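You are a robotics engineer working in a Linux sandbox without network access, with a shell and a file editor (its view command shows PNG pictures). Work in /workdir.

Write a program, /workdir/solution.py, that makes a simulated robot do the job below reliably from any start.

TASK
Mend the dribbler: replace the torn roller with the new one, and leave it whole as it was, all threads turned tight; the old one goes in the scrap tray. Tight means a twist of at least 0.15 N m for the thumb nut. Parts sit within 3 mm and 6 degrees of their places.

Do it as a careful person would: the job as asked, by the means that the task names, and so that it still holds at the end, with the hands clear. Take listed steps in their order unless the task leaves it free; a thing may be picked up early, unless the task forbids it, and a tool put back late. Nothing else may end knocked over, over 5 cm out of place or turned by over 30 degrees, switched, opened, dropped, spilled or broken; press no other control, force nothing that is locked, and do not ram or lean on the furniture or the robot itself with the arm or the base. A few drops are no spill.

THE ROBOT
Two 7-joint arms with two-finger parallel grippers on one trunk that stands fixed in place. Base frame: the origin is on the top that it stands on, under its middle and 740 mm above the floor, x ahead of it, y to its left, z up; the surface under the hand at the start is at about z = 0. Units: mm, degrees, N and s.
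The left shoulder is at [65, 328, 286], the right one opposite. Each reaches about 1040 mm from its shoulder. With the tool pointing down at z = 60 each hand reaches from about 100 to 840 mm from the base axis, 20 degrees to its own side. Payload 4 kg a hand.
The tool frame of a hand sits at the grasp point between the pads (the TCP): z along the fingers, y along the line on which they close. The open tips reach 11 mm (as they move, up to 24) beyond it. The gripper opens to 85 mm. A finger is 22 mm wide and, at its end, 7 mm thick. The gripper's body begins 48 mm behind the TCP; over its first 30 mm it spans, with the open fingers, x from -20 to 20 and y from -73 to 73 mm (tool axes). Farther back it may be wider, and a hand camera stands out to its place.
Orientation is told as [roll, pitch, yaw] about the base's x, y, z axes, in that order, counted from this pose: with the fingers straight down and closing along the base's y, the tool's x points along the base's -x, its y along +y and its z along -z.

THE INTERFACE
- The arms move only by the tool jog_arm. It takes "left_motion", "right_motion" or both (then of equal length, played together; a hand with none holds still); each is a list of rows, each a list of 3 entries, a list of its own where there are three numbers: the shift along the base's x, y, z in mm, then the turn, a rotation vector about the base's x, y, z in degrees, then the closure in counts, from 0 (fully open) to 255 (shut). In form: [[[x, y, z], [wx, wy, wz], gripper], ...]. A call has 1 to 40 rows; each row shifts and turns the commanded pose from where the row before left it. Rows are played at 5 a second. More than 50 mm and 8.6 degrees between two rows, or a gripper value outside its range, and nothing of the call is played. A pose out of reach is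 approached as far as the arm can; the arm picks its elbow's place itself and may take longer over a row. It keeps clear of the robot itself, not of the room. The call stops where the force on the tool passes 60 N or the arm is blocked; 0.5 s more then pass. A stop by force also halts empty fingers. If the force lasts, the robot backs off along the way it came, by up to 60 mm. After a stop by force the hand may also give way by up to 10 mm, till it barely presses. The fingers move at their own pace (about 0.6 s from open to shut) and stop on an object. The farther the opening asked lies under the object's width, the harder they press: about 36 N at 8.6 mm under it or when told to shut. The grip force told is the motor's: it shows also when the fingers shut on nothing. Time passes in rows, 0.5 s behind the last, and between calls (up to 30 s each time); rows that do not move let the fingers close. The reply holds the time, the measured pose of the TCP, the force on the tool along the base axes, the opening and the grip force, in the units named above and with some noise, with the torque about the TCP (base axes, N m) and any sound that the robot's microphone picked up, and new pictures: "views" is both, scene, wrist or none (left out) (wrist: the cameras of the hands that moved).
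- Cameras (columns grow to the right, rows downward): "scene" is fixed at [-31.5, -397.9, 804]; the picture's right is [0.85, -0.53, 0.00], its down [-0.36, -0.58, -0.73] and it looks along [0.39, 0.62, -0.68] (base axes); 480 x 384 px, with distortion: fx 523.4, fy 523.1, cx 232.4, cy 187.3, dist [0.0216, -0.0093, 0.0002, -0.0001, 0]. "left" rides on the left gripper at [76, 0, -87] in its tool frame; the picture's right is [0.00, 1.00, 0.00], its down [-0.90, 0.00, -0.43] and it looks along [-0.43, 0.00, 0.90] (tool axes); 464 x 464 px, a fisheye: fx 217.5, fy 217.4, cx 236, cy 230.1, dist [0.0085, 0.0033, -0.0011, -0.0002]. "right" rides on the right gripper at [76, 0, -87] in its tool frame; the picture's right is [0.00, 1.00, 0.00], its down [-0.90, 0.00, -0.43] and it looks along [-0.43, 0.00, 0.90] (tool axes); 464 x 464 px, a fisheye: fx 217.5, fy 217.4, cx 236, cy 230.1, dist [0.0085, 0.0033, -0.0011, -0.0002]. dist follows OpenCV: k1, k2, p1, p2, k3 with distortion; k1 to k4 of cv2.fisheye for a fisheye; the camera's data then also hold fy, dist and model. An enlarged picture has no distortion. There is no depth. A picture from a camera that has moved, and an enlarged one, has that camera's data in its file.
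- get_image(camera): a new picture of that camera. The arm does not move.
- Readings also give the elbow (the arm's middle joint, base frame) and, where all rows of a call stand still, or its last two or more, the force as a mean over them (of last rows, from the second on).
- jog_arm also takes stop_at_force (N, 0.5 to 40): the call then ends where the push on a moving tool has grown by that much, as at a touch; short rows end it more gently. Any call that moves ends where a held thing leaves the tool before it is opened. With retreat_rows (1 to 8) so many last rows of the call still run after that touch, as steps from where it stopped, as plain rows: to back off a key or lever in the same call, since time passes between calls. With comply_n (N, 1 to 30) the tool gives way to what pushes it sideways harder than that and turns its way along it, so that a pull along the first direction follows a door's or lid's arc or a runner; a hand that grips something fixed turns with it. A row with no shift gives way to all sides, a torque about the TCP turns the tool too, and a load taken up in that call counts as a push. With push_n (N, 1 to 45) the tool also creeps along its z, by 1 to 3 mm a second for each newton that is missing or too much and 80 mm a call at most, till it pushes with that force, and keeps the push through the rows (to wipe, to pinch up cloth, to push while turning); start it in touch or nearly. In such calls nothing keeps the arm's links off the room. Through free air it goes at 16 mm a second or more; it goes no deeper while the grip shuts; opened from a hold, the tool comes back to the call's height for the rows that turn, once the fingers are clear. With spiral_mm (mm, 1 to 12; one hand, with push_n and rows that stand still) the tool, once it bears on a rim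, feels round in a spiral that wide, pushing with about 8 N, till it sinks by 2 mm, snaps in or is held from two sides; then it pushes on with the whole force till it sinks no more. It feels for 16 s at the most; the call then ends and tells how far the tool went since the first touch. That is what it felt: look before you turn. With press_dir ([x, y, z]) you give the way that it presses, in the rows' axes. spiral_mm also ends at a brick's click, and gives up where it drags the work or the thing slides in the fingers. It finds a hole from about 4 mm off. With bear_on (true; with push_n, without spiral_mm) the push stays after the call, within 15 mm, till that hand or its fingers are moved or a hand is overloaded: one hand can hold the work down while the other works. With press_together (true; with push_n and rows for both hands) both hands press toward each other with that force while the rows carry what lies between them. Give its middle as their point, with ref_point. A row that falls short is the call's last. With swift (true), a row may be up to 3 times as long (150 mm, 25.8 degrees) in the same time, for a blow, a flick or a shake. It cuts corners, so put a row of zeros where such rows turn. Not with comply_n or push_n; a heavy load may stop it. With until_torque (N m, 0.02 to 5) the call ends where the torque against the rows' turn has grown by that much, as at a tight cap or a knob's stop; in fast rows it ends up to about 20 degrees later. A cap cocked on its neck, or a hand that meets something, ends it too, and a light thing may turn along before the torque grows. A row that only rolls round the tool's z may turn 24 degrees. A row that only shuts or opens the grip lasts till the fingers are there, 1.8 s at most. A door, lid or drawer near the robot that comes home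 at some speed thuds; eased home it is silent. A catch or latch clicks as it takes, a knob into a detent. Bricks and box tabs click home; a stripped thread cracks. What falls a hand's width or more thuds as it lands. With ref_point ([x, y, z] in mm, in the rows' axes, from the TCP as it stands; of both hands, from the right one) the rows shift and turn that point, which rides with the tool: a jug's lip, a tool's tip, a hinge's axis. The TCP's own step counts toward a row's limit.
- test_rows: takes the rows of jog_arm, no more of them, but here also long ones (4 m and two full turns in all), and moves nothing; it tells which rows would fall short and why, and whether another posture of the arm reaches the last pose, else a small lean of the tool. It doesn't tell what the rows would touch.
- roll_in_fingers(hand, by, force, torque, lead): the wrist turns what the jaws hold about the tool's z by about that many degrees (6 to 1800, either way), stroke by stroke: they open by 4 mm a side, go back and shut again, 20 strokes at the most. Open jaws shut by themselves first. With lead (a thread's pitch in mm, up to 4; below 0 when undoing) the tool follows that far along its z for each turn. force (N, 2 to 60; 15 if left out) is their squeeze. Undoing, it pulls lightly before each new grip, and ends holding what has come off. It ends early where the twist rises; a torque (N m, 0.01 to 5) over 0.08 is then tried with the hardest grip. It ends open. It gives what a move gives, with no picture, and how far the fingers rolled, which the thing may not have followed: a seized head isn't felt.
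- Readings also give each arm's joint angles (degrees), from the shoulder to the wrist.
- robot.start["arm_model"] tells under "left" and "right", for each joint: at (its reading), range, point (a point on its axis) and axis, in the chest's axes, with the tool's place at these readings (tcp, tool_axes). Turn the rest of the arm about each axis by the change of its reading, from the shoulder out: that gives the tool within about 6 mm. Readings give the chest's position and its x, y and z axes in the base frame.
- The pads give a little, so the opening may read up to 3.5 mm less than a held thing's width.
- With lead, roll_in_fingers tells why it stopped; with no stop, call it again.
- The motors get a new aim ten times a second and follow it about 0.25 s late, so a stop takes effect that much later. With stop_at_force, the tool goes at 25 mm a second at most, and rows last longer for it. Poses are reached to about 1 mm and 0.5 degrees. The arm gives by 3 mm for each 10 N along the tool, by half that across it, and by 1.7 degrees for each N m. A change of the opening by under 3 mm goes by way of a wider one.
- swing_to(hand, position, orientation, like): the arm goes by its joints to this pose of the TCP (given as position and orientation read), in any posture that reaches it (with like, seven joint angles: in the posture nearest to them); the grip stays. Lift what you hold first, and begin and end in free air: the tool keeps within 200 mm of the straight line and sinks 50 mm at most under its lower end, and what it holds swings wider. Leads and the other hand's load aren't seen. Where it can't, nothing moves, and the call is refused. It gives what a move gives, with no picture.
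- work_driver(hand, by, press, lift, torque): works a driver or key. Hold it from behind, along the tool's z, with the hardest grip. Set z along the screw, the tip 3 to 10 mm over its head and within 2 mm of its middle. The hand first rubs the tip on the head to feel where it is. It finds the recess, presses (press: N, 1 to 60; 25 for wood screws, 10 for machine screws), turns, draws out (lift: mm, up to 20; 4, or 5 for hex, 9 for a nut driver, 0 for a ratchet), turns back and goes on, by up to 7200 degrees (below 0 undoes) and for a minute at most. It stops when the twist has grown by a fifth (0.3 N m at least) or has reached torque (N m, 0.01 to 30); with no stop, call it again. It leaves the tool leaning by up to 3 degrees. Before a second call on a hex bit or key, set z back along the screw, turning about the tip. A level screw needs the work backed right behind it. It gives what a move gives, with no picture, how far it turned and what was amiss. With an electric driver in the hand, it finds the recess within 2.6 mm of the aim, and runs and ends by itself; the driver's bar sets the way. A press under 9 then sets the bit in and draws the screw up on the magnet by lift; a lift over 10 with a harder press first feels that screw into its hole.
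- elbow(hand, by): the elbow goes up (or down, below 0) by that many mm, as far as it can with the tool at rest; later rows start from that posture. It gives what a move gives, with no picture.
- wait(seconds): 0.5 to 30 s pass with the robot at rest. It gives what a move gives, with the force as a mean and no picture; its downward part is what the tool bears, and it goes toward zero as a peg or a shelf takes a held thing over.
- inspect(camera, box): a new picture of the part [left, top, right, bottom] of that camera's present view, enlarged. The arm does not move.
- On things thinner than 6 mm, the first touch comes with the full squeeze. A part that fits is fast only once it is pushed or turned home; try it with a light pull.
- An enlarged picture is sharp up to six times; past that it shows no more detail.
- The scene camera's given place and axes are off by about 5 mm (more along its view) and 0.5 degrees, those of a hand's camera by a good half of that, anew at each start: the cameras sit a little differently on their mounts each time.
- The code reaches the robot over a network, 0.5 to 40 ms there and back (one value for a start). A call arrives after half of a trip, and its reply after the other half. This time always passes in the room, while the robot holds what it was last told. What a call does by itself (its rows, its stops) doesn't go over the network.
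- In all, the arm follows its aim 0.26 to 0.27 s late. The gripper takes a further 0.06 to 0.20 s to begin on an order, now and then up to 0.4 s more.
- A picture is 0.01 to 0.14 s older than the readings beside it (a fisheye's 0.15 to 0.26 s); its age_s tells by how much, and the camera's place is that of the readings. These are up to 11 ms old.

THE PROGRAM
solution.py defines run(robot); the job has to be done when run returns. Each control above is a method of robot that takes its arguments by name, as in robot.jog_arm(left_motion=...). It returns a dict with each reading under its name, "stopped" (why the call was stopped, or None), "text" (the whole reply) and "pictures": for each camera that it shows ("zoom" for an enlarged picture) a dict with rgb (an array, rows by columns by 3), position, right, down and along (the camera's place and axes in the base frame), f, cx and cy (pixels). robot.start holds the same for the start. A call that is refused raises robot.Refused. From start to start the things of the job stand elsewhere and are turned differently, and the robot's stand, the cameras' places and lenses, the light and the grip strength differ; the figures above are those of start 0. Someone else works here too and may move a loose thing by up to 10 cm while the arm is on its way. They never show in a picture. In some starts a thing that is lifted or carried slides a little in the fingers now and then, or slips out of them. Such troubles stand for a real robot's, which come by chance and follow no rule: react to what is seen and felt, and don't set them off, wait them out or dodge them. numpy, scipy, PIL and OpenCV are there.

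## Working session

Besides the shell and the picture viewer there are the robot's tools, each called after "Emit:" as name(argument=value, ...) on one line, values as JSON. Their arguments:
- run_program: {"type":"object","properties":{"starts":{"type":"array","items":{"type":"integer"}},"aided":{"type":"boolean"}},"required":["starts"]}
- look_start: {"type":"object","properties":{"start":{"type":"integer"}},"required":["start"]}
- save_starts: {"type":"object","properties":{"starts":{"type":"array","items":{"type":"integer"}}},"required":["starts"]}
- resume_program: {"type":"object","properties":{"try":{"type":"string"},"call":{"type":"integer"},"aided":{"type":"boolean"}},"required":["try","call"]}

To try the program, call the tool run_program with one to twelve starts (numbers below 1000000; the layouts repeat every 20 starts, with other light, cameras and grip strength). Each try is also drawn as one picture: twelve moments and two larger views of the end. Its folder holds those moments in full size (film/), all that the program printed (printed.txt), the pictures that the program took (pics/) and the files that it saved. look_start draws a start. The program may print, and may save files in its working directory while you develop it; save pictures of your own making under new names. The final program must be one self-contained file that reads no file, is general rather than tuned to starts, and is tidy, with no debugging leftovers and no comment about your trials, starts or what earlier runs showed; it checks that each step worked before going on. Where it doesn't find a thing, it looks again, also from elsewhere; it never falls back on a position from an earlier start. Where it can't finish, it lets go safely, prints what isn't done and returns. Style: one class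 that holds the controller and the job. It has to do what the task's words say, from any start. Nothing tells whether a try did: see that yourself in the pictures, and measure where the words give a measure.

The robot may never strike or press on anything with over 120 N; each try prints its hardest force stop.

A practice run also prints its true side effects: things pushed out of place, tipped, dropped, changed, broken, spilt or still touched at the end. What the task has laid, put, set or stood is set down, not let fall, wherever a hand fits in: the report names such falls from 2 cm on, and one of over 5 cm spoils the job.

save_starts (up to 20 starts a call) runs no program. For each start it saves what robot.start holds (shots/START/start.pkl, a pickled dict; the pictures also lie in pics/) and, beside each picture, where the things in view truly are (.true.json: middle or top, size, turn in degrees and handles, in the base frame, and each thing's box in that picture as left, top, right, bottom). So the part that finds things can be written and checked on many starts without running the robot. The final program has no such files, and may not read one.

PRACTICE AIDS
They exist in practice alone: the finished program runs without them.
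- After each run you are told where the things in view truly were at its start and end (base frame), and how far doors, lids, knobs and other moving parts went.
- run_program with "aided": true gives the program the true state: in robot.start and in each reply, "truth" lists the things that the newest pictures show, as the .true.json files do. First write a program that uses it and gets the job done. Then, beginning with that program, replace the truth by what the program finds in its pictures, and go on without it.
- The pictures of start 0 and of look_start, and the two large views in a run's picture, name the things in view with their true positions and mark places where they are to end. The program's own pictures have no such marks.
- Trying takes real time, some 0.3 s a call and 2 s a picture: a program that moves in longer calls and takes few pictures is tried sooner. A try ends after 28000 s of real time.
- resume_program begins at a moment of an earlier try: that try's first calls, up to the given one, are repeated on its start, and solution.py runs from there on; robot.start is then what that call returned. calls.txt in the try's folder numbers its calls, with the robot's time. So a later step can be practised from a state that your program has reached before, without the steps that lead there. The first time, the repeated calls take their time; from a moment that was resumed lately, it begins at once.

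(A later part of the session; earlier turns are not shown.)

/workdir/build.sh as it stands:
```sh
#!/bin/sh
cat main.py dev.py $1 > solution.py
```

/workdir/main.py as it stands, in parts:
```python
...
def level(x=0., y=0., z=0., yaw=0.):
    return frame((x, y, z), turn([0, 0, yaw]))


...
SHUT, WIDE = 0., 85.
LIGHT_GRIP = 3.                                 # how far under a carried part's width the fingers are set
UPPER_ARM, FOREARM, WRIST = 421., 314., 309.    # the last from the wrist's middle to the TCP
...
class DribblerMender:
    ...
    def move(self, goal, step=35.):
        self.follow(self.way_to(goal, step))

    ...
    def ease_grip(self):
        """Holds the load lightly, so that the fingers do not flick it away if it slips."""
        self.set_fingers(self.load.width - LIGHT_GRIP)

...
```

```bash
cd /workdir && sed -n 820,1240p main.py
```

```text
            self.reply = self.robot.jog_arm(**{f'{self.hand}_motion': batch}, **options)
            for shift, spin, _ in batch:
                self.aim = nudged(self.aim, np.r_[shift, spin])
            if self.reply['stopped'] or 'push_n' in options:
                self.aim = self.tool()
                break
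        if self.load and self.reading('gripper_width') < max(self.load.width - 6, self.opening + 1):
            lost, self.load, self.slack = self.load, None, 0.
            raise LookupError(f'the {lost.name} slipped out of the fingers')
        return bool(self.reply['stopped'])

    def settle(self, tolerance=8.):
        """Draws the aim a little towards the pose that is read in free air; tells whether the two agree."""
        tool = self.tool()
        miss = np.r_[tool[:3, 3] - self.aim[:3, 3], turn_vector(tool[:3, :3] @ self.aim[:3, :3].T)]
        there = norm(miss[:3]) < tolerance and norm(miss[3:]) < tolerance / 2
        self.aim = nudged(self.aim, miss * .2) if there else tool
        return there

    def follow(self, way):
        """Moves through free air along these poses. If it cannot get to the last, it goes back the way it came."""
        goal, rest = way[-1], way
        for tolerance in (4, 4, 8):
            if self.play(self.rows_along(rest) + [self.row()]) and 'left the tool' not in self.reply['stopped']:
                break
            if self.settle(tolerance) and norm(self.aim[:3, 3] - goal[:3, 3]) < tolerance:
                return
            rest = self.way_to(goal, 20)
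        reached = np.argmax([likeness(pose, self.aim) for pose in way])
        self.play(self.rows_along(self.way_to(way[reached]) + way[:reached][::-1]) + [self.row()])
        self.settle()
        raise LookupError(f'the hand did not get to {goal[:3, 3].round()}')

    def move(self, goal, step=35.):
        self.follow(self.way_to(goal, step))

    def feel_to(self, goal, step=1.5, force=3.):
        """Moves gently towards the goal. Tells whether something was touched on the way."""
        return self.play(self.rows_along(self.way_to(goal, step)), stop_at_force=force)

    def set_fingers(self, opening):
        self.opening = opening
        if self.load and opening > self.load.width:
            self.load, self.slack = None, 0.
        self.play([self.row()])

    def ease_grip(self):
        """Holds the load lightly, so that the fingers do not flick it away if it slips."""
        self.set_fingers(self.load.width - LIGHT_GRIP)

    def grips_width(self, item):
        return -5 < self.reading('gripper_width') - item.width < 2.5

    def raise_elbow(self):
        if not self.load and abs(self.wrist() - self.last_joint()) > 25:
            self.reply = self.robot.elbow(hand=self.hand, by=300)

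    def glide(self, goal, step=45.):
        """Moves through free air, turning the way that the wrist has room for, and keeps the elbow up."""
        self.raise_elbow()
        self.follow(self.roomy_way_to(goal, step))
        self.raise_elbow()

    def can_visit(self, goal):
        """Whether the arm can bring the tool down to the goal, and away again."""
        over, back = level(z=80) @ goal, goal @ level(z=-45)
        way = self.roomy_way_to(over, 45)[::3] + [over, goal, back, righted(level(z=70) @ back)]
        return 'fall short' not in self.robot.test_rows(**{f'{self.hand}_motion': self.rows_along(way)})['text']

    def choose(self, plans):
        """Of plans that each begin with a cost and a tool pose, the cheapest that the arm can carry out."""
        plans = sorted(plans, key=lambda plan: plan[0])[:200]
        costs = np.array([plan[0] for plan in plans], float)
        for _ in range(8):
            best = plans[costs.argmin()]
            if self.can_visit(best[1]):
                return best
            costs += [30 * likeness(plan[1], best[1]) ** .5 for plan in plans]
        return plans[0]

    def safe_height(self, start, end):
        """How high the tool must be on a straight way between two poses to pass over all that stands there."""
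        way = end[:2, 3] - start[:2, 3]
        share = np.clip((GRID[..., :2] - start[:2, 3]) @ way / max(way @ way, 1e-6), 0, 1)
        distance = norm(GRID[..., :2] - start[:2, 3] - share[..., None] * way, axis=-1)
        heights = self.heights()
        return max(heights[distance < 75].max() + 48, heights[distance < 110].max() - 40)

    def travel(self, goal, opening=None, step=45.):
        """Goes to the goal over whatever stands between. The goal is raised if it is lower than is safe."""
        safe = self.safe_height(self.aim, goal)
        if self.aim[2, 3] < safe - 4:
            self.move(righted(level(z=safe - self.aim[2, 3]) @ self.aim), 25)
        self.opening = opening or self.opening
        self.glide(level(z=max(safe - goal[2, 3], 0)) @ goal, step)

    def carry(self, goal):
        """Takes the load to over the goal, all the way as low as is safe, so that it has not far to fall."""
        way = self.roomy_way_to(goal, 18)
        heights = ndimage.maximum_filter(np.maximum(self.heights(), 26), 7) + 10 + self.slack
        body = np.vstack([hand_points(self.load.width), apply(self.held, solid(self.load.bounds))])
        swept = np.array([apply(level(z=-pose[2, 3]) @ pose, body) for pose in way])
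        lowest = ndimage.maximum_filter1d((heights[cells(swept)] - swept[..., 2]).max(1), 3)
        lowest[0] = max(lowest[0], self.aim[2, 3])
        steps = np.arange(len(way))
        profile = (lowest - 22 * abs(steps - steps[:, None])).max(1)
        way = [level(z=z - pose[2, 3]) @ pose for z, pose in zip(profile, way)]
        self.follow(self.way_to(way[0], 15) + way)

    def stand_aside(self):
        high = level(z=400 - self.aim[2, 3]) @ self.aim
        if not self.stretch(high):
            self.move(high)
        self.travel(self.upright(self.aside[self.hand][:3, 3], np.clip(self.wrist(), -140, 140)), step=25)

    def change_to(self, hand):
        if hand != self.hand:
            self.stand_aside()
            self.use(hand)

    def unflip_wrist(self):
        """Swings the wrist back if it has come to bend the other way, which leaves it no room to roll."""
        usual = self.robot.start[f'{self.hand}_joint angles']
        for spin in (0, 90, -90, 180):
            if self.reading('joint angles')[5] * usual[5] > 0:
                return
            with suppress(LookupError):
                self.stand_aside()
            if self.aim[2, 3] < 230:
                raise LookupError('the arm has no room to turn its wrist back')
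            *arm, twist, bend, roll = self.reading('joint angles')
            like = usual if spin else [*arm, wrap(twist + 180), -bend, wrap(roll + 180)]
            with suppress(self.robot.Refused):
                self.reply = self.robot.swing_to(hand=self.hand, position=self.aside[self.hand][:3, 3].tolist(),
                                                 orientation=[0, 0, float(wrap(tool_yaw(self.aim) + spin))], like=like)
            self.aim = self.tool()

    # ------------------------------------------------------------ looking

    def camera(self, picture):
        tint = table_tint(self.robot.start['pictures'][self.hand])
        return camera(picture, self.tool() @ self.mounts[self.hand], tint)

    def look(self):
        return self.camera(self.robot.get_image(camera=self.hand)['pictures'][self.hand])

    def look_close(self, points):
        """An enlarged picture of these points, taken with the arm at rest, with the fingers masked."""
        self.play([self.row()] * 2)
        whole = self.camera(self.robot.start['pictures'][self.hand])
        px = project(whole, points)
        half = np.clip(np.ptp(px, axis=0).max() / 2 + 14, 45, 150)
        middle = np.clip((px.min(0) + px.max(0)) / 2, half, whole.rgb.shape[0] - half)
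        area = [int(v) for v in (*(middle - half), *(middle + half))]
        cam = self.camera(self.robot.inspect(camera=self.hand, box=area)['pictures']['zoom'])
        cam.hidden = np.zeros(cam.rgb.shape[:2], np.uint8)
        for side in (-1, 1):
            finger = finger_points(self.reading('gripper_width') - 1, side, 45)
            fill_hull(cam.hidden, project(cam, apply(self.tool(), finger)))
        return cam

    def note(self, view):
        """Notes what the view shows to stand on the table."""
        self.view = view
        clutter = np.where(view.bare, 0., np.where(wooden(view.c), 12., 32.))
        clutter[shadow(view, apply(self.dribbler, np.vstack([PLATE, box(-25, 25, -58, 58, 0, 72)])))] = 0
        self.clutter[view.seen] = ndimage.median_filter(clutter, 3)[view.seen]
        return view

    def survey(self, x=40, y=-50, yaw=0):
        """Looks at the table from high over a place in the dribbler's frame."""
        stand = self.dribbler @ level(x, y, 330, yaw) @ DOWN
        self.travel(self.upright(stand[:3, 3], np.clip(self.wrist(stand), -160, 160)), None if self.load else WIDE)
        view = self.note(from_above(self.look(), laden=bool(self.load)))
        if not self.load and (yaw == 0 or self.leaflet is None):
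            self.leaflet = spot_leaflet(view, self.dribbler) or self.leaflet
        return view

    def search(self, spot):
        """Surveys the table from one place after another till spot(view) gives something."""
        for stand in ((40, -50, 0), (40, -190, 0), (-30, -50, 180), (-50, 60, 0), (0, -120, -90)):
            found = spot(self.survey(*stand))
            if found is not None:
                return found
        return None

    def look_round(self, spot):
        """Looks four ways from where the hand is, till spot(view) gives something."""
        for wrist in np.copysign(1, self.wrist()) * np.array([135, 45, -45, -135]):
            self.glide(self.upright(self.aim[:3, 3], wrist))
            found = spot(from_above(self.look()))
            if found is not None:
                return found
        return None

    def inland(self):
        """How far each cell lies inside what is known to be table; beyond that there may be walls."""
        known = [GRID[self.clutter == 0]] + [apply(self.shoulder(hand), ring(130, 0)) for hand in self.mounts]
        if self.leaflet:
            known.append(apply(self.leaflet.pose, box(0, LEAFLET_DEPTH - 40, *self.leaflet.span, 0, 0)))
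        return ndimage.distance_transform_edt(footprint(np.vstack(known))) * CELL

    def heights(self):
        """How high things stand on each cell of the table."""
        heights = self.clutter.copy()
        for block in BODY + COVER * self.covered:
            covered = footprint(apply(self.dribbler, block))
            heights[covered] = np.maximum(heights[covered], block[:, 2].max())
        if self.leaflet:
            x, y, _ = np.moveaxis(apply(inv(self.leaflet.pose), GRID), -1, 0)
            under = (x > -3) & (x < LEAFLET_DEPTH) & (y > self.leaflet.span[0]) & (y < self.leaflet.span[1])
            heights[under] = np.minimum((x[under] + 3) * LEAFLET_SLOPE, 268)
        return heights

    def spot_part(self, view, item, near):
        """Where the view shows such a part, if it lay on the table; of equal ones, the nearest to `near`."""
        needed = np.where(self.inland() > 40, .62, np.inf)
        for hand in self.mounts:
            needed[away(self.shoulder(hand)) < 120] = np.inf
        for cheek, stud in zip(CHEEKS, self.studs):
            needed[shadow(view, apply(self.dribbler, cheek))] += .25
            if item is NUT and stud.has_nut:
                needed[shadow(view, apply(stud.seat, NUT.bounds))] = np.inf
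        ranked = []
        for merit, pose in sightings(view, item):
            doubt = sum(gap(pose, lead) < 25 for lead in self.false_leads)
            if merit > needed[cells(pose[:3, 3])] and doubt < 3:
                ranked.append((gap(pose, near) + 200 * doubt - 1500 * merit, pose))
        return min(ranked, key=lambda entry: entry[0])[1] if ranked else None

    def find(self, item, near):
        """Roughly where a loose part lies. If it is not round the dribbler, both hands look farther afield."""
        def spot(view):
            return self.spot_part(self.note(view), item, near)

        rough = self.search(spot)
        for hand in (self.worker, self.helper):
            if rough is None:
                self.change_to(hand)
                self.stand_aside()
                rough = self.look_round(spot)
        self.change_to(self.worker)
        return required(rough, item.name)

    def look_down_on(self, item, rough):
        """Spots a part again from as nearly over it as the hand can safely get."""
        reach = away(self.shoulder())
        score = np.where((self.inland() > 150) & (reach > 270) & (reach < 560), -away(rough), -np.inf)
        self.travel(self.upright(peak(score) + 300 * UP, 0), WIDE)
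        again = self.spot_part(self.note(from_above(self.look())), item, rough)
        if again is None or gap(again, rough) > 130:
            raise LookupError(f'the {item.name} is not where it seemed to be')
        return again

    def locate(self, item, guesses, over):
        """Looks at a part from two sides, ending at the tool pose `over`, and gives its exact pose."""
        beside = min((over @ level(y=side) for side in (55, -55)),
                     key=lambda pose: max(self.safe_height(pose, pose), 120) + gap(pose, self.dribbler) / 10)
        cams, fits = [], []
        for pose in (beside, over):
            self.travel(pose, item.opening)
            if self.aim[2, 3] > pose[2, 3] + 20:
                self.travel(pose)
            cams.append(self.look_close(np.vstack([apply(guess, item.bounds) for guess in guesses])))
        for guess in guesses:
            fits.append(fit_part(cams, item, guess))
            if fits[-1][1] > .85:
                break
        pose, quality = max(fits, key=lambda found: found[1])
        if quality < .55:
            raise LookupError(f'the {item.name} is not where it was')
        return pose

    def doubt_load(self):
        self.slack = .8 * np.ptp(self.load.bounds, axis=0).max()

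    def measure_load(self):
        """Finds anew how the part lies in the fingers, and lays it aside if that cannot be told."""
        tool, item = self.tool(), self.load
        cam = self.look_close(apply(tool @ self.held, item.bounds))
        pose, quality = best_fit([cam], tool @ self.held, item.outlines, [3, .4, 3, .1, 3, .4], tool[:3, :3])
        if quality > .4:
            self.held, self.slack = inv(tool) @ pose, 0.
        else:
            self.doubt_load()
        if self.slack or not self.lies_square():
            self.park()
            raise LookupError(f'the {item.name} did not lie as it should in the fingers')

    # ------------------------------------------------------------ taking and putting down

    def plan_grasp(self, item, pose, seat):
        """The tool pose, opening and kind of hold that take the part most squarely, with room for the hand."""
        self.clutter[shadow(self.view, apply(pose, item.bounds))] = 0
        crowded = crowding(self.heights(), self.inland())
        plans = []
        for kind, narrower in product([item] + [BRIDGE_ENDWAYS, BRIDGE_BY_FOOT] * (item is BRIDGE), (0, 6)):
            hand = hand_points(kind.opening - narrower)
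            for cost, grasp in grasps(kind, pose):
                cost += crowded(apply(grasp, hand)) + self.strain(grasp) + narrower / 4
                cost += sum(12 * likeness(grasp, failed) for failed in self.failed_grasps)
                if seat is not None and grasp[:3, 2] @ pose[:3, 2] < -.8:
                    cost += self.strain(seat @ inv(pose) @ grasp)
                plans.append((cost, grasp, kind.opening - narrower, kind))
        return self.choose(plans)[1:]

    def take(self, item, pose, grasp):
        """Comes down round a part from over it, shuts the fingers on it and lifts it."""
        opening = self.opening
        if self.feel_to(grasp, 5, 4) and apply(inv(grasp), self.aim[:3, 3])[2] > -9:
            self.move(self.aim @ level(z=-1.5))     # a finger stands on something beside the part
            self.set_fingers(item.width + 3)
            self.feel_to(grasp, 2, 4)
        arrived = (abs(apply(inv(grasp), self.tool()[:3, 3])) < [6, 4, 7]).all()
        if arrived:
            self.set_fingers(SHUT)
        if arrived and self.grips_width(item):
            self.load, self.held = item, inv(self.tool()) @ pose
            self.held[1, 3] = (inv(grasp) @ pose)[1, 3]
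            if item in (NEW_ROLLER, TORN_ROLLER):
                self.held = unrolled(self.held, -UP)
            self.ease_grip()
            if not self.feel_to(level(z=25) @ self.aim, 5, 15):
                return
        self.set_fingers(opening)
        self.move(self.aim @ level(z=-30))
        raise LookupError(f'the fingers did not get the {item.name}')

    def pick_up(self, item, rough, seat=None):
        """Locates a part that was spotted and takes it, with a last look just before the hand comes down."""
        self.false_leads.append(rough)
        if gap(rough, frame(self.view.eye)) > 280:
            rough = self.look_down_on(item, rough)
        self.clutter[shadow(self.view, apply(rough, item.bounds * 1.15))] = 0
        grasp, opening, _ = self.plan_grasp(item, rough, seat)
        if not self.inland()[cells(apply(grasp, hand_points(opening)))].all():
            raise LookupError(f'the {item.name} lies too near the edge of the table')
        self.failed_grasps.append(grasp)
        pose = self.locate(item, guesses_from(self.view.eye, item, rough), level(z=80) @ grasp)
        under = [stud for stud in self.studs if item is NUT and gap(pose, stud.seat) < 3]
        if under and under[0].has_nut:
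            raise LookupError('the thumb nut that was seen is not a loose one')
        self.false_leads.pop()
        if under and pose[2, 2] > .9:
            return self.unscrew(under[0], THREAD_RISE - 1)
        first = self.failed_grasps.pop()
        grasp, opening, item = self.plan_grasp(item, pose, seat)
        self.failed_grasps += [first, grasp]
        self.travel(grasp @ level(z=-70), opening)
        self.move(grasp @ level(z=-42))
        cam = self.look_close(apply(pose, item.bounds))
        still, quality = fit_pose([cam], pose, item.outlines, [4, 4, .01, .01, .01, 3])
        if quality < .45 or gap(still, pose) > 4:
            raise LookupError(f'the {item.name} has moved')
        self.take(item, pose, grasp)
        self.failed_grasps.clear()

    def fetch(self, item, near, seat=None):
        """Finds a loose part and picks it up. The other hand brings it back if it has strayed out of reach."""
        rough = self.find(item, near)
        if self.stretch(self.plan_grasp(item, rough, seat)[0]) > 4 or gap(rough, self.aside[self.helper]) < 180:
            self.change_to(self.helper)
            self.pick_up(item, rough)
            self.park()
            raise LookupError(f'the {item.name} had strayed out of reach')
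        self.pick_up(item, rough, seat)

    def lies_square(self):
        """Whether the load lies in the fingers so that it can be seated."""
        return self.held[2, 2] < -np.cos(np.radians(8)) and abs(self.held[0, 3]) < 11

    def hold(self, item, seat):
        """Gets a part squarely into the fingers, if need be by laying it down and taking it anew."""
        for _ in range(4):
            if not self.load:
                self.fetch(item, seat, None if item is NUT else seat)
            if self.lies_square():
                return
            self.park()
        raise LookupError(f'the {item.name} cannot be taken squarely')

    def laying_pose(self):
        """The tool pose that lays the load down at the origin, as nearly upright as the hand can lean.

        A bridge that is held by a foot is set on its edge.
        """
        tool = inv(self.held)
        lean = wanted = wrap(np.degrees(np.arctan2(tool[2, 0], -tool[2, 2])) - 80) + 80
        if self.load is BRIDGE_BY_FOOT:
            wanted = lean - 130 if lean < 190 else lean - 230
        tool = frame(axes=turn((np.clip(wanted, *LEANS) - lean) * tool[:3, 1])) @ tool
        body = np.vstack([hand_points(self.load.width), apply(self.held, self.load.bounds)])
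        return level(0, 0, -apply(tool, body)[:, 2].min(), heading(self.aim) - heading(tool)) @ tool

    def free_place(self):
        """The tool pose that lays the load on bare table near the dribbler, with room for it and for the hand."""
        item, heights = self.load, self.heights()
        clear = ndimage.distance_transform_edt(ndimage.binary_closing(heights == 0)) * CELL
        open_air = ndimage.distance_transform_edt(heights < 80) * CELL
        cost = away(self.aim) / 40 + np.maximum(item.room - clear, 0) / 4 + np.maximum(135 - open_air, 0) / 10
        for pose, distance in ((self.dribbler, 220), (self.shoulder(self.worker), 600)):
            cost += np.maximum(away(pose) - distance, 0) / 15
        keep_off = [(self.shoulder(self.worker), 290), (self.shoulder(self.helper), 220), (level(), 190),
                    (self.aside[self.helper], 260)]
        for pose, distance in keep_off + [(place, 60) for place in self.bad_places]:
            cost += np.maximum(distance + 50 - away(pose), 0) / 40 + np.maximum(distance - away(pose), 0) / 4
        roomy = clear[::5, ::5] > .7 * item.room
        if not roomy.any():
            raise LookupError('there is no free place on the table')
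        places = GRID[::5, ::5][roomy]
        crossed = heights[cells(np.linspace(self.aim[:3, 3], places, 24))] > 0
        cost = cost[::5, ::5][roomy] + crossed.mean(0) * away(self.aim)[::5, ::5][roomy] / 20
        flat, hand = self.laying_pose(), hand_points(item.opening)
        tall = ndimage.maximum_filter(np.where(heights > 40, heights + 10, 0), 15)
        crowded = crowding(np.maximum(heights, tall), self.inland())
        goals = [(cost[k], level(*places[k], yaw) @ flat) for k in np.argsort(cost)[:80] for yaw in range(0, 360, 45)]

        def awkwardness(goal):
            near_helper = max(250 - gap(goal @ level(z=-WRIST), self.shoulder(self.helper)), 0)
            return crowded(apply(goal, hand)) + 2 * self.strain(goal) + near_helper / 20
```

```bash
cd /workdir && sed -n 1240,1620p main.py; cat dev.py
```

```text
        if item is BRIDGE_BY_FOOT:                  # it must be taken again there, from the side
            goals = [(cost + min(awkwardness(grasp) for _, grasp in grasps(BRIDGE, goal @ self.held)), goal)
                     for cost, goal in goals]
        return self.choose([(cost + awkwardness(goal), goal) for cost, goal in goals])[1]

    def lay(self, goal):
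        """Lowers the load till it rests, with the tool at about the goal, and lets go."""
        item = self.load
        self.move(level(z=18 + self.slack) @ goal, 20)
        if not self.feel_to(level(z=-10) @ goal, 2.5) or self.aim[2, 3] > goal[2, 3] + 15 + self.slack:
            self.doubt_load()
            raise LookupError(f'the {item.name} did not come to rest where it should')
        self.clutter[footprint(apply(self.aim @ self.held, item.bounds))] = 32
        if item is BRIDGE_BY_FOOT:
            self.bad_places.append(self.aim @ self.held)
        self.set_fingers(item.opening)
        self.move(level(z=45) @ self.aim, 15)

    def look_past_load(self, points):
        """An enlarged picture of these points, with the load masked too."""
        cam = self.look_close(points)
        fill_hull(cam.hidden, project(cam, apply(self.tool() @ self.held, self.load.bounds * 1.1)))
        return cam

    def park(self):
        """Lays the load on the bare table."""
        item = self.load
        for _ in range(5):
            goal = self.free_place()
            try:
                self.carry(goal)
                ground = np.vstack([ring(share * item.room, 0) for share in (.3, .5)]) + goal[:3, 3] * [1, 1, 0]
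                cam = self.look_past_load(ground)
                shown = ground[visible(cam, project(cam, ground)[None])[0]]
                if goal[2, 2] > -.85 or len(shown) == 0 or not_table(colours(cam, shown)).mean() < .25:
                    return self.lay(goal)
            except LookupError:
                if not self.load:
                    raise
            self.bad_places.append(goal)
        raise RuntimeError(f'the {item.name} cannot be put down')

    def clear_away(self, item):
        """Lays a loose part on the table, unless it has already come to lie clear of the dribbler."""
        if not self.load:
            rough = self.find(item, self.dribbler)
            if not footprint(apply(self.dribbler, box(-90, 80, -115, 115, 0, 0)))[cells(rough[:3, 3])]:
                return
            self.pick_up(item, rough)
        self.park()

    def persist(self, step, *arguments):
        """Does a step, and begins it anew if a part turns out not to be where it should."""
        for _ in range(10):
            try:
                if self.worker and not self.load:
                    self.change_to(self.worker)
                    self.unflip_wrist()
                return step(*arguments)
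            except LookupError as trouble:
                print(f'Trying again: {trouble}.')
        raise RuntimeError('the step failed every time')

    # ------------------------------------------------------------ getting ready

    def get_ready(self):
        views = []
        for hand in ('left', 'right'):
            self.use(hand)
            views.append(from_above(self.look()))
        seen = [pose for pose in map(spot_dribbler, views) if pose is not None]
        self.dribbler = seen[-1] if seen else self.seek_dribbler()
        for view in views:
            self.note(view)
        self.aside = {hand: self.waiting_place(hand) for hand in self.mounts}
        right_reaches = gap(self.dribbler, self.shoulder('right')) < 620
        self.worker, self.helper = ('right', 'left') if right_reaches else ('left', 'right')
        self.use(self.helper)

    def seek_dribbler(self):
        """Looks all round with each hand, from higher up."""
        for hand in ('right', 'left'):
            self.use(hand)
            self.move(level(z=400 - self.aim[2, 3]) @ self.aim)
            pose = self.look_round(spot_dribbler)
            if pose is not None:
                return pose
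        raise RuntimeError('the dribbler is not to be seen')

    def waiting_place(self, hand):
        """A place for a hand that is high and away from the work, but well over the table."""
        reach = away(self.shoulder(hand))
        score = np.minimum(self.inland(), 160) * 2 + np.minimum(away(self.dribbler), 360) - reach / 10
        return frame(peak(np.where((reach > 215) & (reach < 450) & (GRID[..., 0] >= 230), score, -np.inf)) + 400 * UP)

    def calibrate(self):
        """Finds the dribbler's exact pose and the camera's on the hand from views all round."""
        self.dribbler = required(self.search(spot_dribbler), 'dribbler')
        cams, sense = [], 1 if self.wrist() > 0 else -1
        for wrist, x, y, z in ((135, 40, -50, 175), (135, 30, 45, 125), (45, 30, -45, 150),
                               (-45, 30, 45, 130), (-45, 40, -50, 175), (-135, 30, 45, 150)):
            self.travel(self.upright(self.dribbler[:3, 3], sense * wrist) @ DOWN @ level(x, y, z) @ DOWN)
            cams.append(self.look_close(apply(self.dribbler, np.vstack([PLATE, *STUDS]))))

        def scene(x):
            pose, slip = self.dribbler @ level(x[0], x[1], 0, x[2]), nudged(np.eye(4), x[3:])
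            moved = [SimpleNamespace(**{**vars(cam), 'pose': cam.pose @ slip}) for cam in cams]
            return [(cam, *item) for cam in moved
                    for item in ((pose, PLATE_OUTLINE), (pose @ BRIDGE_SEAT, BRIDGE_OUTLINE))]

        x, quality = fit(scene, [8, 8, 5, 3, 3, 3, .5, .5, .5])
        if quality < .5:
            raise LookupError('the dribbler does not look as it should')
        self.dribbler = self.dribbler @ level(x[0], x[1], 0, x[2])
        self.mounts[self.hand] = self.mounts[self.hand] @ nudged(np.eye(4), x[3:])
        for stud, seat in zip(self.studs, NUT_SEATS):
            stud.seat = self.dribbler @ seat

    # ------------------------------------------------------------ the thumb nuts

    def straddle(self, stud, rise):
        """Puts the open fingers round a nut that is this high over its seat, with the wrist in the middle."""
        self.travel(self.upright(stud.seat[:3, 3] + 65 * UP, 0), NUT_OPENING)
        if self.feel_to(self.upright(stud.seat[:3, 3] + (rise + NUT.hold + 7) * UP, 0), 5, 4):
            self.move(level(z=30) @ self.aim)
            raise LookupError('something is in the way of the fingers at a thumb nut')

    def regrip(self, stud, rise, wrist):
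        """Lets go of a nut on its stud, rolls the wrist to this angle and takes the nut again."""
        self.opening = NUT_OPENING
        over = self.upright(stud.seat[:3, 3] + (rise + NUT.hold + 7) * UP, self.wrist())
        rows = [self.row()] * 2 + self.rows_along(self.way_to(over)) + self.rolling(wrist - self.wrist())
        if self.play(rows + [self.row(-7 * UP)]) or not self.settle():
            raise LookupError('the fingers met something at a thumb nut')
        self.set_fingers(SHUT)
        stud.has_nut = self.grips_width(NUT)
        if not stud.has_nut:
            self.set_fingers(NUT_OPENING)
            raise LookupError('the thumb nut is not on its stud')

    def comes_off(self):
        """Pulls lightly at the nut in the fingers, and tells whether it follows."""
        before = self.tool()[2, 3]
        self.play([self.row(5 * UP)] + [self.row()] * 3)
        follows = self.tool()[2, 3] - before > 3 and self.reading('mean force')[2] > -3
        self.play([self.row(-5 * UP)])
        return follows

    def unscrew(self, stud, start=0.):
        """Begins with the nut this high over its seat, and ends with it off its thread, in the fingers."""
        self.straddle(stud, start)
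        for stroke in range(24):
            rise = min(start + stroke * STROKE_RISE, THREAD_RISE)
            self.regrip(stud, rise, -SWING)
            self.play(self.rolling(2 * SWING) + [self.row(STROKE_RISE * UP)])
            if rise > THREAD_RISE - 1.5 and self.comes_off() and self.grips_width(NUT):
                self.load, self.held, stud.has_nut = NUT, DOWN @ level(z=-NUT.hold), False
                return self.ease_grip()
        raise RuntimeError('a thumb nut does not come off')

    def take_nut_off(self, stud):
        if stud.has_nut:
            self.survey()
            self.unscrew(stud)
        self.clear_away(NUT)

    def put_nut_on(self, stud):
        """Lowers a nut over the stud, down to where the thread begins."""
        self.hold(NUT, stud.seat)
        self.measure_load()
        start = stud.seat[:3, 3] + THREAD_RISE * UP
        axes = self.upright(start, np.clip(self.wrist(), -SWING, SWING))[:3, :3]
        goal = frame(start - axes @ self.held[:3, 3], axes)
        self.carry(goal)
        self.move(level(z=14) @ goal, 15)
        self.set_fingers(SHUT)
        self.feel_to(level(z=-4) @ goal)
        if self.aim[2, 3] > goal[2, 3] + 4.5:
            self.play([self.row()] * 5, push_n=8, spiral_mm=4)
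        if not -3.5 < self.aim[2, 3] - goal[2, 3] < 4.5:
            self.park()
            raise LookupError('the thumb nut did not go over the stud')
        self.set_fingers(NUT_OPENING)
        stud.has_nut = True

    def start_thread(self, stud):
        """Turns a nut that lies on its stud till it holds against a pull."""
        self.straddle(stud, THREAD_RISE)
        for _ in range(5):
            self.regrip(stud, THREAD_RISE, SWING)
            self.play([self.row(-2 * UP)] + self.rolling(-2 * SWING), until_torque=.15)
            if not self.comes_off():
                return
        self.set_fingers(NUT_OPENING)
        stud.has_nut = False
        raise LookupError('the thread does not take the thumb nut')

    def bears_twist(self, stud):
        """Turns the nut on in small steps, and tells whether it stands firm against the full twist."""
        self.regrip(stud, 0, 40)
        twists = [0.]
        for _ in range(26):
            self.play(self.rolling(-3) + [self.row()])
            twists.append(self.reading('moment')[2])
            if np.mean(twists[-2:]) > TIGHT:
                return True
        return np.convolve(twists, np.ones(3) / 3).max() > .19

    def nut_is_down(self, stud):
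        """Lets go of a nut and feels for its top with the shut fingers."""
        top = frame(apply(stud.seat, [0, 0, NUT.bounds[:, 2].max() + TIP]), self.aim[:3, :3])
        self.set_fingers(NUT_OPENING)
        self.move(level(z=10) @ top, 15)
        self.set_fingers(SHUT)
        touched = self.feel_to(level(z=-4) @ top)
        rise = self.aim[2, 3] - top[2, 3]
        self.move(level(z=25) @ top, 15)
        return touched and rise < 2

    def screw_on(self, stud):
        if not stud.has_nut:
            self.put_nut_on(stud)
        self.start_thread(stud)
        for stroke in range(1, 20):
            self.regrip(stud, max(THREAD_RISE - stroke * STROKE_RISE, 0), SWING)
            rows = [self.row(-STROKE_RISE * UP)] + self.rolling(-2 * SWING)
            if self.play(rows, until_torque=.15) and self.bears_twist(stud):
                break
        else:
            raise RuntimeError('a thumb nut does not get tight')
        if not self.nut_is_down(stud):
            self.unscrew(stud)
            raise LookupError('the thumb nut jammed on its thread')

    # ------------------------------------------------------------ the bridge and the rollers

    def take_bridge_off(self):
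        self.clear_away(BRIDGE)
        self.covered = False

    def take_torn_roller(self):
        """Takes it from its seat or, if the fingers find nothing there, from wherever it lies."""
        pose = self.dribbler @ ROLLER_SEAT
        grasp = min((pose @ level(z=TORN_ROLLER.hold, yaw=yaw) @ DOWN for yaw in (0, 180)), key=self.strain)
        self.travel(level(z=45) @ grasp, TORN_ROLLER.opening)
        try:
            self.take(TORN_ROLLER, pose, grasp)
        except LookupError:
            self.fetch(TORN_ROLLER, self.dribbler)

    def lies_in(self, tray):
        """Whether the last survey shows the torn roller inside the tray."""
        roller = self.spot_part(self.view, TORN_ROLLER, tray)
        if roller is not None and (abs(apply(inv(tray) @ roller, [[-48, 0, 0], [48, 0, 0]])) > TRAY.max(0)).any():
            return False
        return not is_empty(self.view.cam, tray)

    def scrap_torn_roller(self):
        tray = required(self.search(spot_tray), 'scrap tray')
        if self.load:
            self.measure_load()
        elif self.roller_out and self.lies_in(tray):
            return
        else:
            self.take_torn_roller()
            self.roller_out = True
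        goal = min((tray @ level(z=13, yaw=yaw) @ inv(self.held) for yaw in (0, 180)), key=self.strain)
        self.carry(goal)
        cam = self.look_past_load(apply(tray, TRAY))
        exact, quality = fit_pose([cam], tray, [TRAY_OUTLINE], [10, 10, .01, .01, .01, 8])
        if quality < .4:
            raise LookupError('the scrap tray has moved')
        self.lay(exact @ inv(tray) @ goal)
        if is_empty(self.look_close(apply(exact, TRAY)), exact):
            raise LookupError('the torn roller is not in the scrap tray')

    def bring_over(self, seat, height):
        """Carries the load to this height over its seat, grips it firmly and gives the tool pose that seats it."""
        self.carry(seat @ inv(self.held))
        self.measure_load()
        goal = seat @ inv(self.held)
        self.move(level(z=height) @ goal, 15)
        self.set_fingers(SHUT)
        return goal

    def check_seated(self, item, seat):
        self.move(level(z=30) @ self.aim, 15)
        error = inv(seat) @ self.locate(item, [seat], level(z=25) @ self.aim)
        if norm(error[:3, 3]) > 4.5 or norm(turn_vector(error[:3, :3])) > 4:
            raise LookupError(f'the {item.name} does not sit right')

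    def seat_new_roller(self):
        seat = self.dribbler @ ROLLER_SEAT
        self.hold(NEW_ROLLER, seat)
        goal = self.bring_over(seat, 15)
        self.feel_to(level(z=-2.5) @ goal)
        for swing in (1.5, 3, 1.5):
            if self.aim[2, 3] < goal[2, 3] + 3:
                break
            miss, along = (goal[:3, 3] - self.tool()[:3, 3]) * [1, 1, 0], seat[:3, 0] * swing / 8
            wiggle = [self.row(along)] * 8 + [self.row(-along)] * 16 + [self.row(along)] * 8
            self.play([self.row(miss / 3)] * 3 + wiggle, push_n=3)
            self.feel_to(level(z=-2.5) @ goal)
        if self.aim[2, 3] > goal[2, 3] + 3:
            self.park()
            raise LookupError('the new roller did not go into its seat')
        self.set_fingers(NEW_ROLLER.opening)
        self.check_seated(NEW_ROLLER, seat)

    def seat_bridge(self):
        seat = self.dribbler @ BRIDGE_SEAT
        self.hold(BRIDGE, seat)
        goal = self.bring_over(seat, 28)
        self.feel_to(level(z=-3) @ goal, 2, 4)
        if self.aim[2, 3] > goal[2, 3] + 3:
            self.play([self.row()] * 5, push_n=8, spiral_mm=4)
        if self.aim[2, 3] > goal[2, 3] + 3:
            self.park()
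            raise LookupError('the bridge did not go over the studs')
        self.set_fingers(BRIDGE.opening)
        self.check_seated(BRIDGE, seat)
        self.covered = True

    # ------------------------------------------------------------ the job

    def let_go(self):
        """Lays down what the hand still holds, and takes the hand clear."""
        try:
            if self.load:
                self.park()
            self.set_fingers(max(self.opening, NUT_OPENING))
            self.move(level(z=np.clip(250 - self.aim[2, 3], 0, 130)) @ self.aim)
        except (LookupError, RuntimeError, self.robot.Refused) as trouble:
            print(f'The hand could not be taken clear: {trouble}.')

    def mend(self):
        steps = [
            ('find the dribbler', self.get_ready),
            ('measure where it stands', self.calibrate),
            ('take the first nut off', self.take_nut_off, self.studs[0]),
            ('take the second nut off', self.take_nut_off, self.studs[1]),
            ('take the bridge off', self.take_bridge_off),
            ('put the torn roller in the scrap tray', self.scrap_torn_roller),
            ('seat the new roller', self.seat_new_roller),
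            ('put the bridge back', self.seat_bridge),
            ('screw the first nut tight', self.screw_on, self.studs[0]),
            ('screw the second nut tight', self.screw_on, self.studs[1]),
        ]
        for done, (_, *step) in enumerate(steps):
            try:
                self.persist(*step)
            except Exception as trouble:
                print(f'Stopped: {trouble}. Not done: {"; ".join(name for name, *_ in steps[done:])}.')
                break
        else:
            print('The dribbler is mended.')
        self.let_go()


def run(robot):
    DribblerMender(robot).mend()


# ======================= DEV HARNESS =======================
import pickle, time, traceback
np.set_printoptions(precision=2, suppress=True, linewidth=200)
_LOG = open('log.txt', 'w')
_S = SimpleNamespace(n=0, truth=[], m=None, depth=0, pics=[], clock=0)
def log(*a):
    _print(' ' * _S.depth, *a, file=_LOG); _LOG.flush()
_print = print
def print(*a):
    _print(f'[{_S.n} t={_S.clock:.0f}]', *a); log('!!', *a)
def P(p):
    if isinstance(p, np.ndarray) and p.shape == (4, 4):
        q = p @ DOWN if p[2, 2] < 0 else p
        return f'{p[:3, 3]} {Rotation.from_matrix(q[:3, :3]).as_euler("xyz", degrees=True)}'
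    if isinstance(p, np.ndarray) and p.size > 20: return '[..]'
    if hasattr(p, 'name'): return p.name
    if isinstance(p, tuple): return ' '.join(map(P, p))
    if isinstance(p, (SimpleNamespace, list)) or callable(p): return '.'
    return str(p)
class Proxy:
    def __init__(s, r): s.r = r; s.start = r.start; s.Refused = r.Refused
    def __getattr__(s, name):
        def f(**k):
            r = getattr(s.r, name)(**k); _S.n += 1; m = _S.m; h = m.hand
            if r.get('truth'): _S.truth = r['truth']
            if h + '_position' in r:
                _S.clock = r['clock']
                rows = k.get(h + '_motion', [])
                o = {a: b for a, b in k.items() if 'motion' not in a}
                log(f'#{_S.n} {r["clock"]:.0f} {len(rows)}r', o or '', r[h + '_position'], r[h + '_orientation'], 'F', r.get(h + '_mean force', r[h + '_contact_force']), 'M', r[h + '_moment'], 'w', r[h + '_gripper_width'], 'ff', r[h + '_finger_force'], 'j7', r[h + '_joint angles'][6], 'ez', round(r[h + '_elbow'][2]), (r['stopped'] or '')[:110])
                extra = [l for l in r['text'].split('\n') if l and not l.startswith(('left_', 'right_', 'chest', 'clock')) and 'truth' not in l[:10]]
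                extra = [l for l in extra if any(w in l.lower() for w in ('sound', 'thud', 'click', 'crack', 'hear', 'spiral', 'sank', 'short', 'reach'))]
                if extra: log('   >>', ' | '.join(extra)[:300])
            else:
                log(f'#{_S.n}', name, k if name != 'test_rows' else r['text'][:150].replace('\n', ' '))
            return r
        return f
def truth(*names):
    for t in _S.truth:
        if any(n in t['name'] for n in names): log('   TRUTH', t['name'], t.get('centre'), t.get('yaw'), t.get('tilt'))
def _wrap(name, after=None):
    f = getattr(DribblerMender, name)
    def g(self, *a, **k):
        log('>', name, *map(P, a)); _S.depth += 1
        try:
            r = f(self, *a, **k)
            if r is not None and name not in ('survey',): log('=', P(r))
            if after: after(self, r, *a)
            return r
        finally: _S.depth -= 1
    setattr(DribblerMender, name, g)
def _keep(name):
    f = getattr(DribblerMender, name)
    def g(self, *a):
        cam = f(self, *a)
        _S.pics.append((_S.n, {k: v for k, v in vars(cam).items() if k != 'rgb'} | {'hidden': None if cam.hidden is None else np.packbits(cam.hidden)},
                        dict(tool=self.tool(), held=self.held, load=self.load and self.load.name, dribbler=self.dribbler, truth=_S.truth, mount=self.mounts[self.hand])))
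        pickle.dump(_S.pics, open('pics.pkl', 'wb'))
        return cam
    setattr(DribblerMender, name, g)
_keep('look'); _keep('look_close')
_fit = fit
def fit(scene, spread, reaches=(24, 12, 6, 3)):
    x, q = _fit(scene, spread, reaches); log('   fit', x, round(q, 2)); return x, q
for _n in ('stand_aside', 'survey', 'plan_grasp', 'take', 'fetch', 'find', 'pick_up', 'carry', 'change_to', 'look_down_on', 'look_round', 'lay', 'park', 'unscrew', 'put_nut_on', 'bears_twist', 'screw_on', 'straddle', 'start_thread', 'nut_is_down', 'free_place', 'scrap_torn_roller', 'bring_over', 'check_seated', 'seat_new_roller', 'seat_bridge', 'spot_part', 'let_go'):
    if hasattr(DribblerMender, _n): _wrap(_n)
_wrap('calibrate', lambda m, r: (log('dribbler', P(m.dribbler), 'mount', m.mounts[m.hand][:3, 3]), truth('bridge')))
_wrap('locate', lambda m, r, item, *a: truth(item.name))
_wrap('measure_load', lambda m, r: (log('held', P(m.held), 'world', P(m.tool() @ m.held)), truth(m.load.name)))
def run(robot):
    m = _S.m = DribblerMender(Proxy(robot))
    if 'TWEAK' in globals(): TWEAK(m)
    try:
        m.mend()
    except Exception:
        print(traceback.format_exc())
    print('end')
```

```bash
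cd /workdir && python3 t66.py 020 2>&1 | cut -c1-200; ls runs | tail -30; ls runs | wc -l
```

```text
020_start16 [ 12. -46.  88.] -> [100. -40.  63.] [((101, -116, 7), 0)]
020_start9 [12. 46. 88.] -> [-40.  46. 101.] [((12, 46, 67), 0)]
024_start10 [-177.   22.   55.] -> [-176.   39.   70.] [((-188, 62, 7), 0)]
024_start11 [142. 157.  56.] -> [ 80. 132.  68.] [((-61, 115, 12), 90)]
024_start11 [-90.  15.  53.] -> [-132.    1.   69.] [((-115, 15, 7), 180)]
024_start11 [-118.   15.   53.] -> [-122.    9.   66.] [((-119, 10, 7), 180)]
024_start16 [100. -40.  63.] -> [100. -41.  46.] [((99, -47, 7), 0)]
024_start16 [-120.  -50.   28.] -> [-119.  -50.   53.] [((-113, -13, 7), 180)]
024_start5 [-74.  34.  54.] -> [  9.  46. 112.] [((-44, 40, 16), 0)]
024_start6 [ 11.  47. 113.] -> [93. 16. 65.] [((128, -1787, -728), 90)]
026_start0 [ 13. -46.  88.] -> [ 98. -98.  63.] [((137, -138, 7), 180)]
026_start0 [12. 46. 88.] -> [-107.   39.   63.] [((-25, -14, 16), 180)]
026_start10 [ 12. -47.  88.] -> [-50. -48.  93.] [((-412, -180, 12), 90)]
034_start11 [  54. -197.   28.] -> [  54. -198.   54.] [((90, -206, 7), 180)]
034_start3 [-142.  -50.   28.] -> [-143.  -50.   53.] [((-143, -45, 7), 0)]
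034_start6 [76.  4. 54.] -> [104.   1.  63.] [((104, 22, 7), 180)]
034_start8 [ 12. -46.  88.] -> [ 64. -49.  95.] [((12, -46, 67), 0)]
040_start47 [ 99. -90.  28.] -> [ 99. -89.  55.] [  91. -109.    0.]
040_start49 [ 11. -46.  88.] -> [-110.  -60.   62.] [-84. -57.   0.]
046_start230 [-110.   29.   53.] -> [ 12.  45. 107.] [((-156, 40, 7), 180)]
046_start279 [-110.   41.   28.] -> [-110.   41.   52.] [((-113, 42, 7), 0)]
046_start40 [ 12. -46.  87.] -> [ 76. -83.  69.] [((60, 71, 12), 90)]
046_start40 [58. 78. 60.] -> [-129.   -6.   72.] [((-102, -61, 7), 180)]
046_start40 [-122.  -89.   29.] -> [-122.  -89.   54.] [((-155, -108, 12), 90)]
048_start231 [100.  11.  27.] -> [100.  11.  52.] [((102, 19, 7), 0)]
048_start271 [12. 46. 88.] -> [-44.  42.  94.] [((23, 134, 7), 180)]
048_start271 [ 20. 131.  28.] -> [ 20. 132.  53.] [((23, 136, 7), 180)]
048_start271 [-171.  -27.   27.] -> [-171.  -27.   52.] [((-127, -68, 7), 180)]
048_start296 [-111.   31.   28.] -> [-111.   31.   53.] [((-117, 27, 7), 0)]
048_start42 [12. 47. 88.] -> [  3. 138.  63.] [((-45, 166, 7), 180)]
050_start201 [ 12. -46.  88.] -> [ 13. -48. 107.] [((12, -46, 67), 0)]
050_start204 [ 12. -46.  87.] -> [ 12. -46. 108.] [((12, -46, 67), 0)]
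050_start204 [12. 46. 87.] -> [ 12.  49. 112.] [((12, 46, 67), 0)]
050_start205 [ 12. -46.  88.] -> [ 11. -47. 108.] [((12, -46, 67), 0)]
050_start205 [12. 46. 88.] -> [ 12.  46. 109.] [((12, 46, 67), 0)]
050_start209 [ 12. -46.  92.] -> [-111.  -60.   64.] [((12, -46, 67), 0)]
050_start209 [ 13. -46.  88.] -> [ 11. -43. 109.] [ 22. -48.   0.]
050_start211 [12. 46. 88.] -> [ 13.  46. 108.] [((12, 46, 67), 0)]
048_start279
048_start283
048_start296
048_start40
048_start42
048_start48
049_start56
049_start57
049_start58
049_start59
049_start60
049_start61
049_start62
049_start63
049_start64
049_start65
049_start66
049_start67
050_start200
050_start201
050_start202
050_start203
050_start204
050_start205
050_start206
050_start207
050_start208
050_start209
050_start210
050_start211
235
```

```bash
cd /workdir && cat ed.py && cat > e37.py <<'EOF'
s = open('main.py').read()
a = """                return self.ease_grip()
"""
b = """                self.move(level(z=15) @ self.aim, 15)
                return self.ease_grip()
"""
assert s.count(a) == 1
s = s.replace(a, b)
a = "LIGHT_GRIP = 3.  "
assert s.count(a) == 1
s = s.replace(a, "LIGHT_GRIP = 4.  ")
open('main.py', 'w').write(s)
EOF
python3 e37.py && ./build.sh && python3 -c "import ast;ast.parse(open('solution.py').read())" && grep -h " ff " runs/050_start200/log.txt | awk '{for(i=1;i<=NF;i++) if($i=="w") print $(i+1), $(i+3)}' | sort -n | uniq -c | awk '$2>15 && $2<30' | head -60
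```

```text
def edit(*pairs, f='/workdir/main.py'):
    s = open(f).read()
    for a, b in zip(pairs[::2], pairs[1::2]):
        assert s.count(a) == 1, (s.count(a), a)
        s = s.replace(a, b)
    open(f, 'w').write(s)
      1 17.4 36.2
      1 17.4 36.9
      1 17.4 37.0
      1 17.4 37.1
      1 17.4 37.3
      2 17.4 9.1
      2 17.4 9.4
      1 17.4 9.5
      1 17.9 36.9
      1 17.9 9.0
      1 17.9 9.1
      1 17.9 9.3
      1 17.9 9.4
      1 17.9 9.6
      1 17.9 9.8
      1 22.8 36.8
      1 22.8 37.0
      1 23.0 36.2
      1 23.0 36.5
      1 23.0 36.6
      2 23.0 36.7
      1 23.0 36.8
      1 23.0 36.9
      1 23.0 37.0
      1 23.0 37.2
      1 23.0 37.6
      1 23.1 36.4
      1 23.1 36.5
      2 23.1 36.6
      2 23.1 36.7
      1 23.1 36.8
      1 23.1 36.9
      4 23.1 37.0
      1 23.1 37.1
      4 23.1 37.2
      1 23.1 37.3
      1 23.1 37.4
      1 23.1 37.5
      2 23.1 8.8
      1 23.1 9.0
      2 23.1 9.3
      1 23.2 36.6
      2 23.2 36.7
      2 23.2 36.8
      2 23.2 36.9
      2 23.2 37.0
      1 23.2 37.3
      2 23.2 8.6
      1 23.2 9.1
      1 23.2 9.2
      1 23.2 9.3
      1 23.3 36.2
      1 23.3 36.6
      1 23.3 36.7
      3 23.3 36.8
      3 23.3 36.9
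      2 23.3 37.0
      3 23.3 37.1
      2 23.3 37.2
      1 23.4 36.0
```

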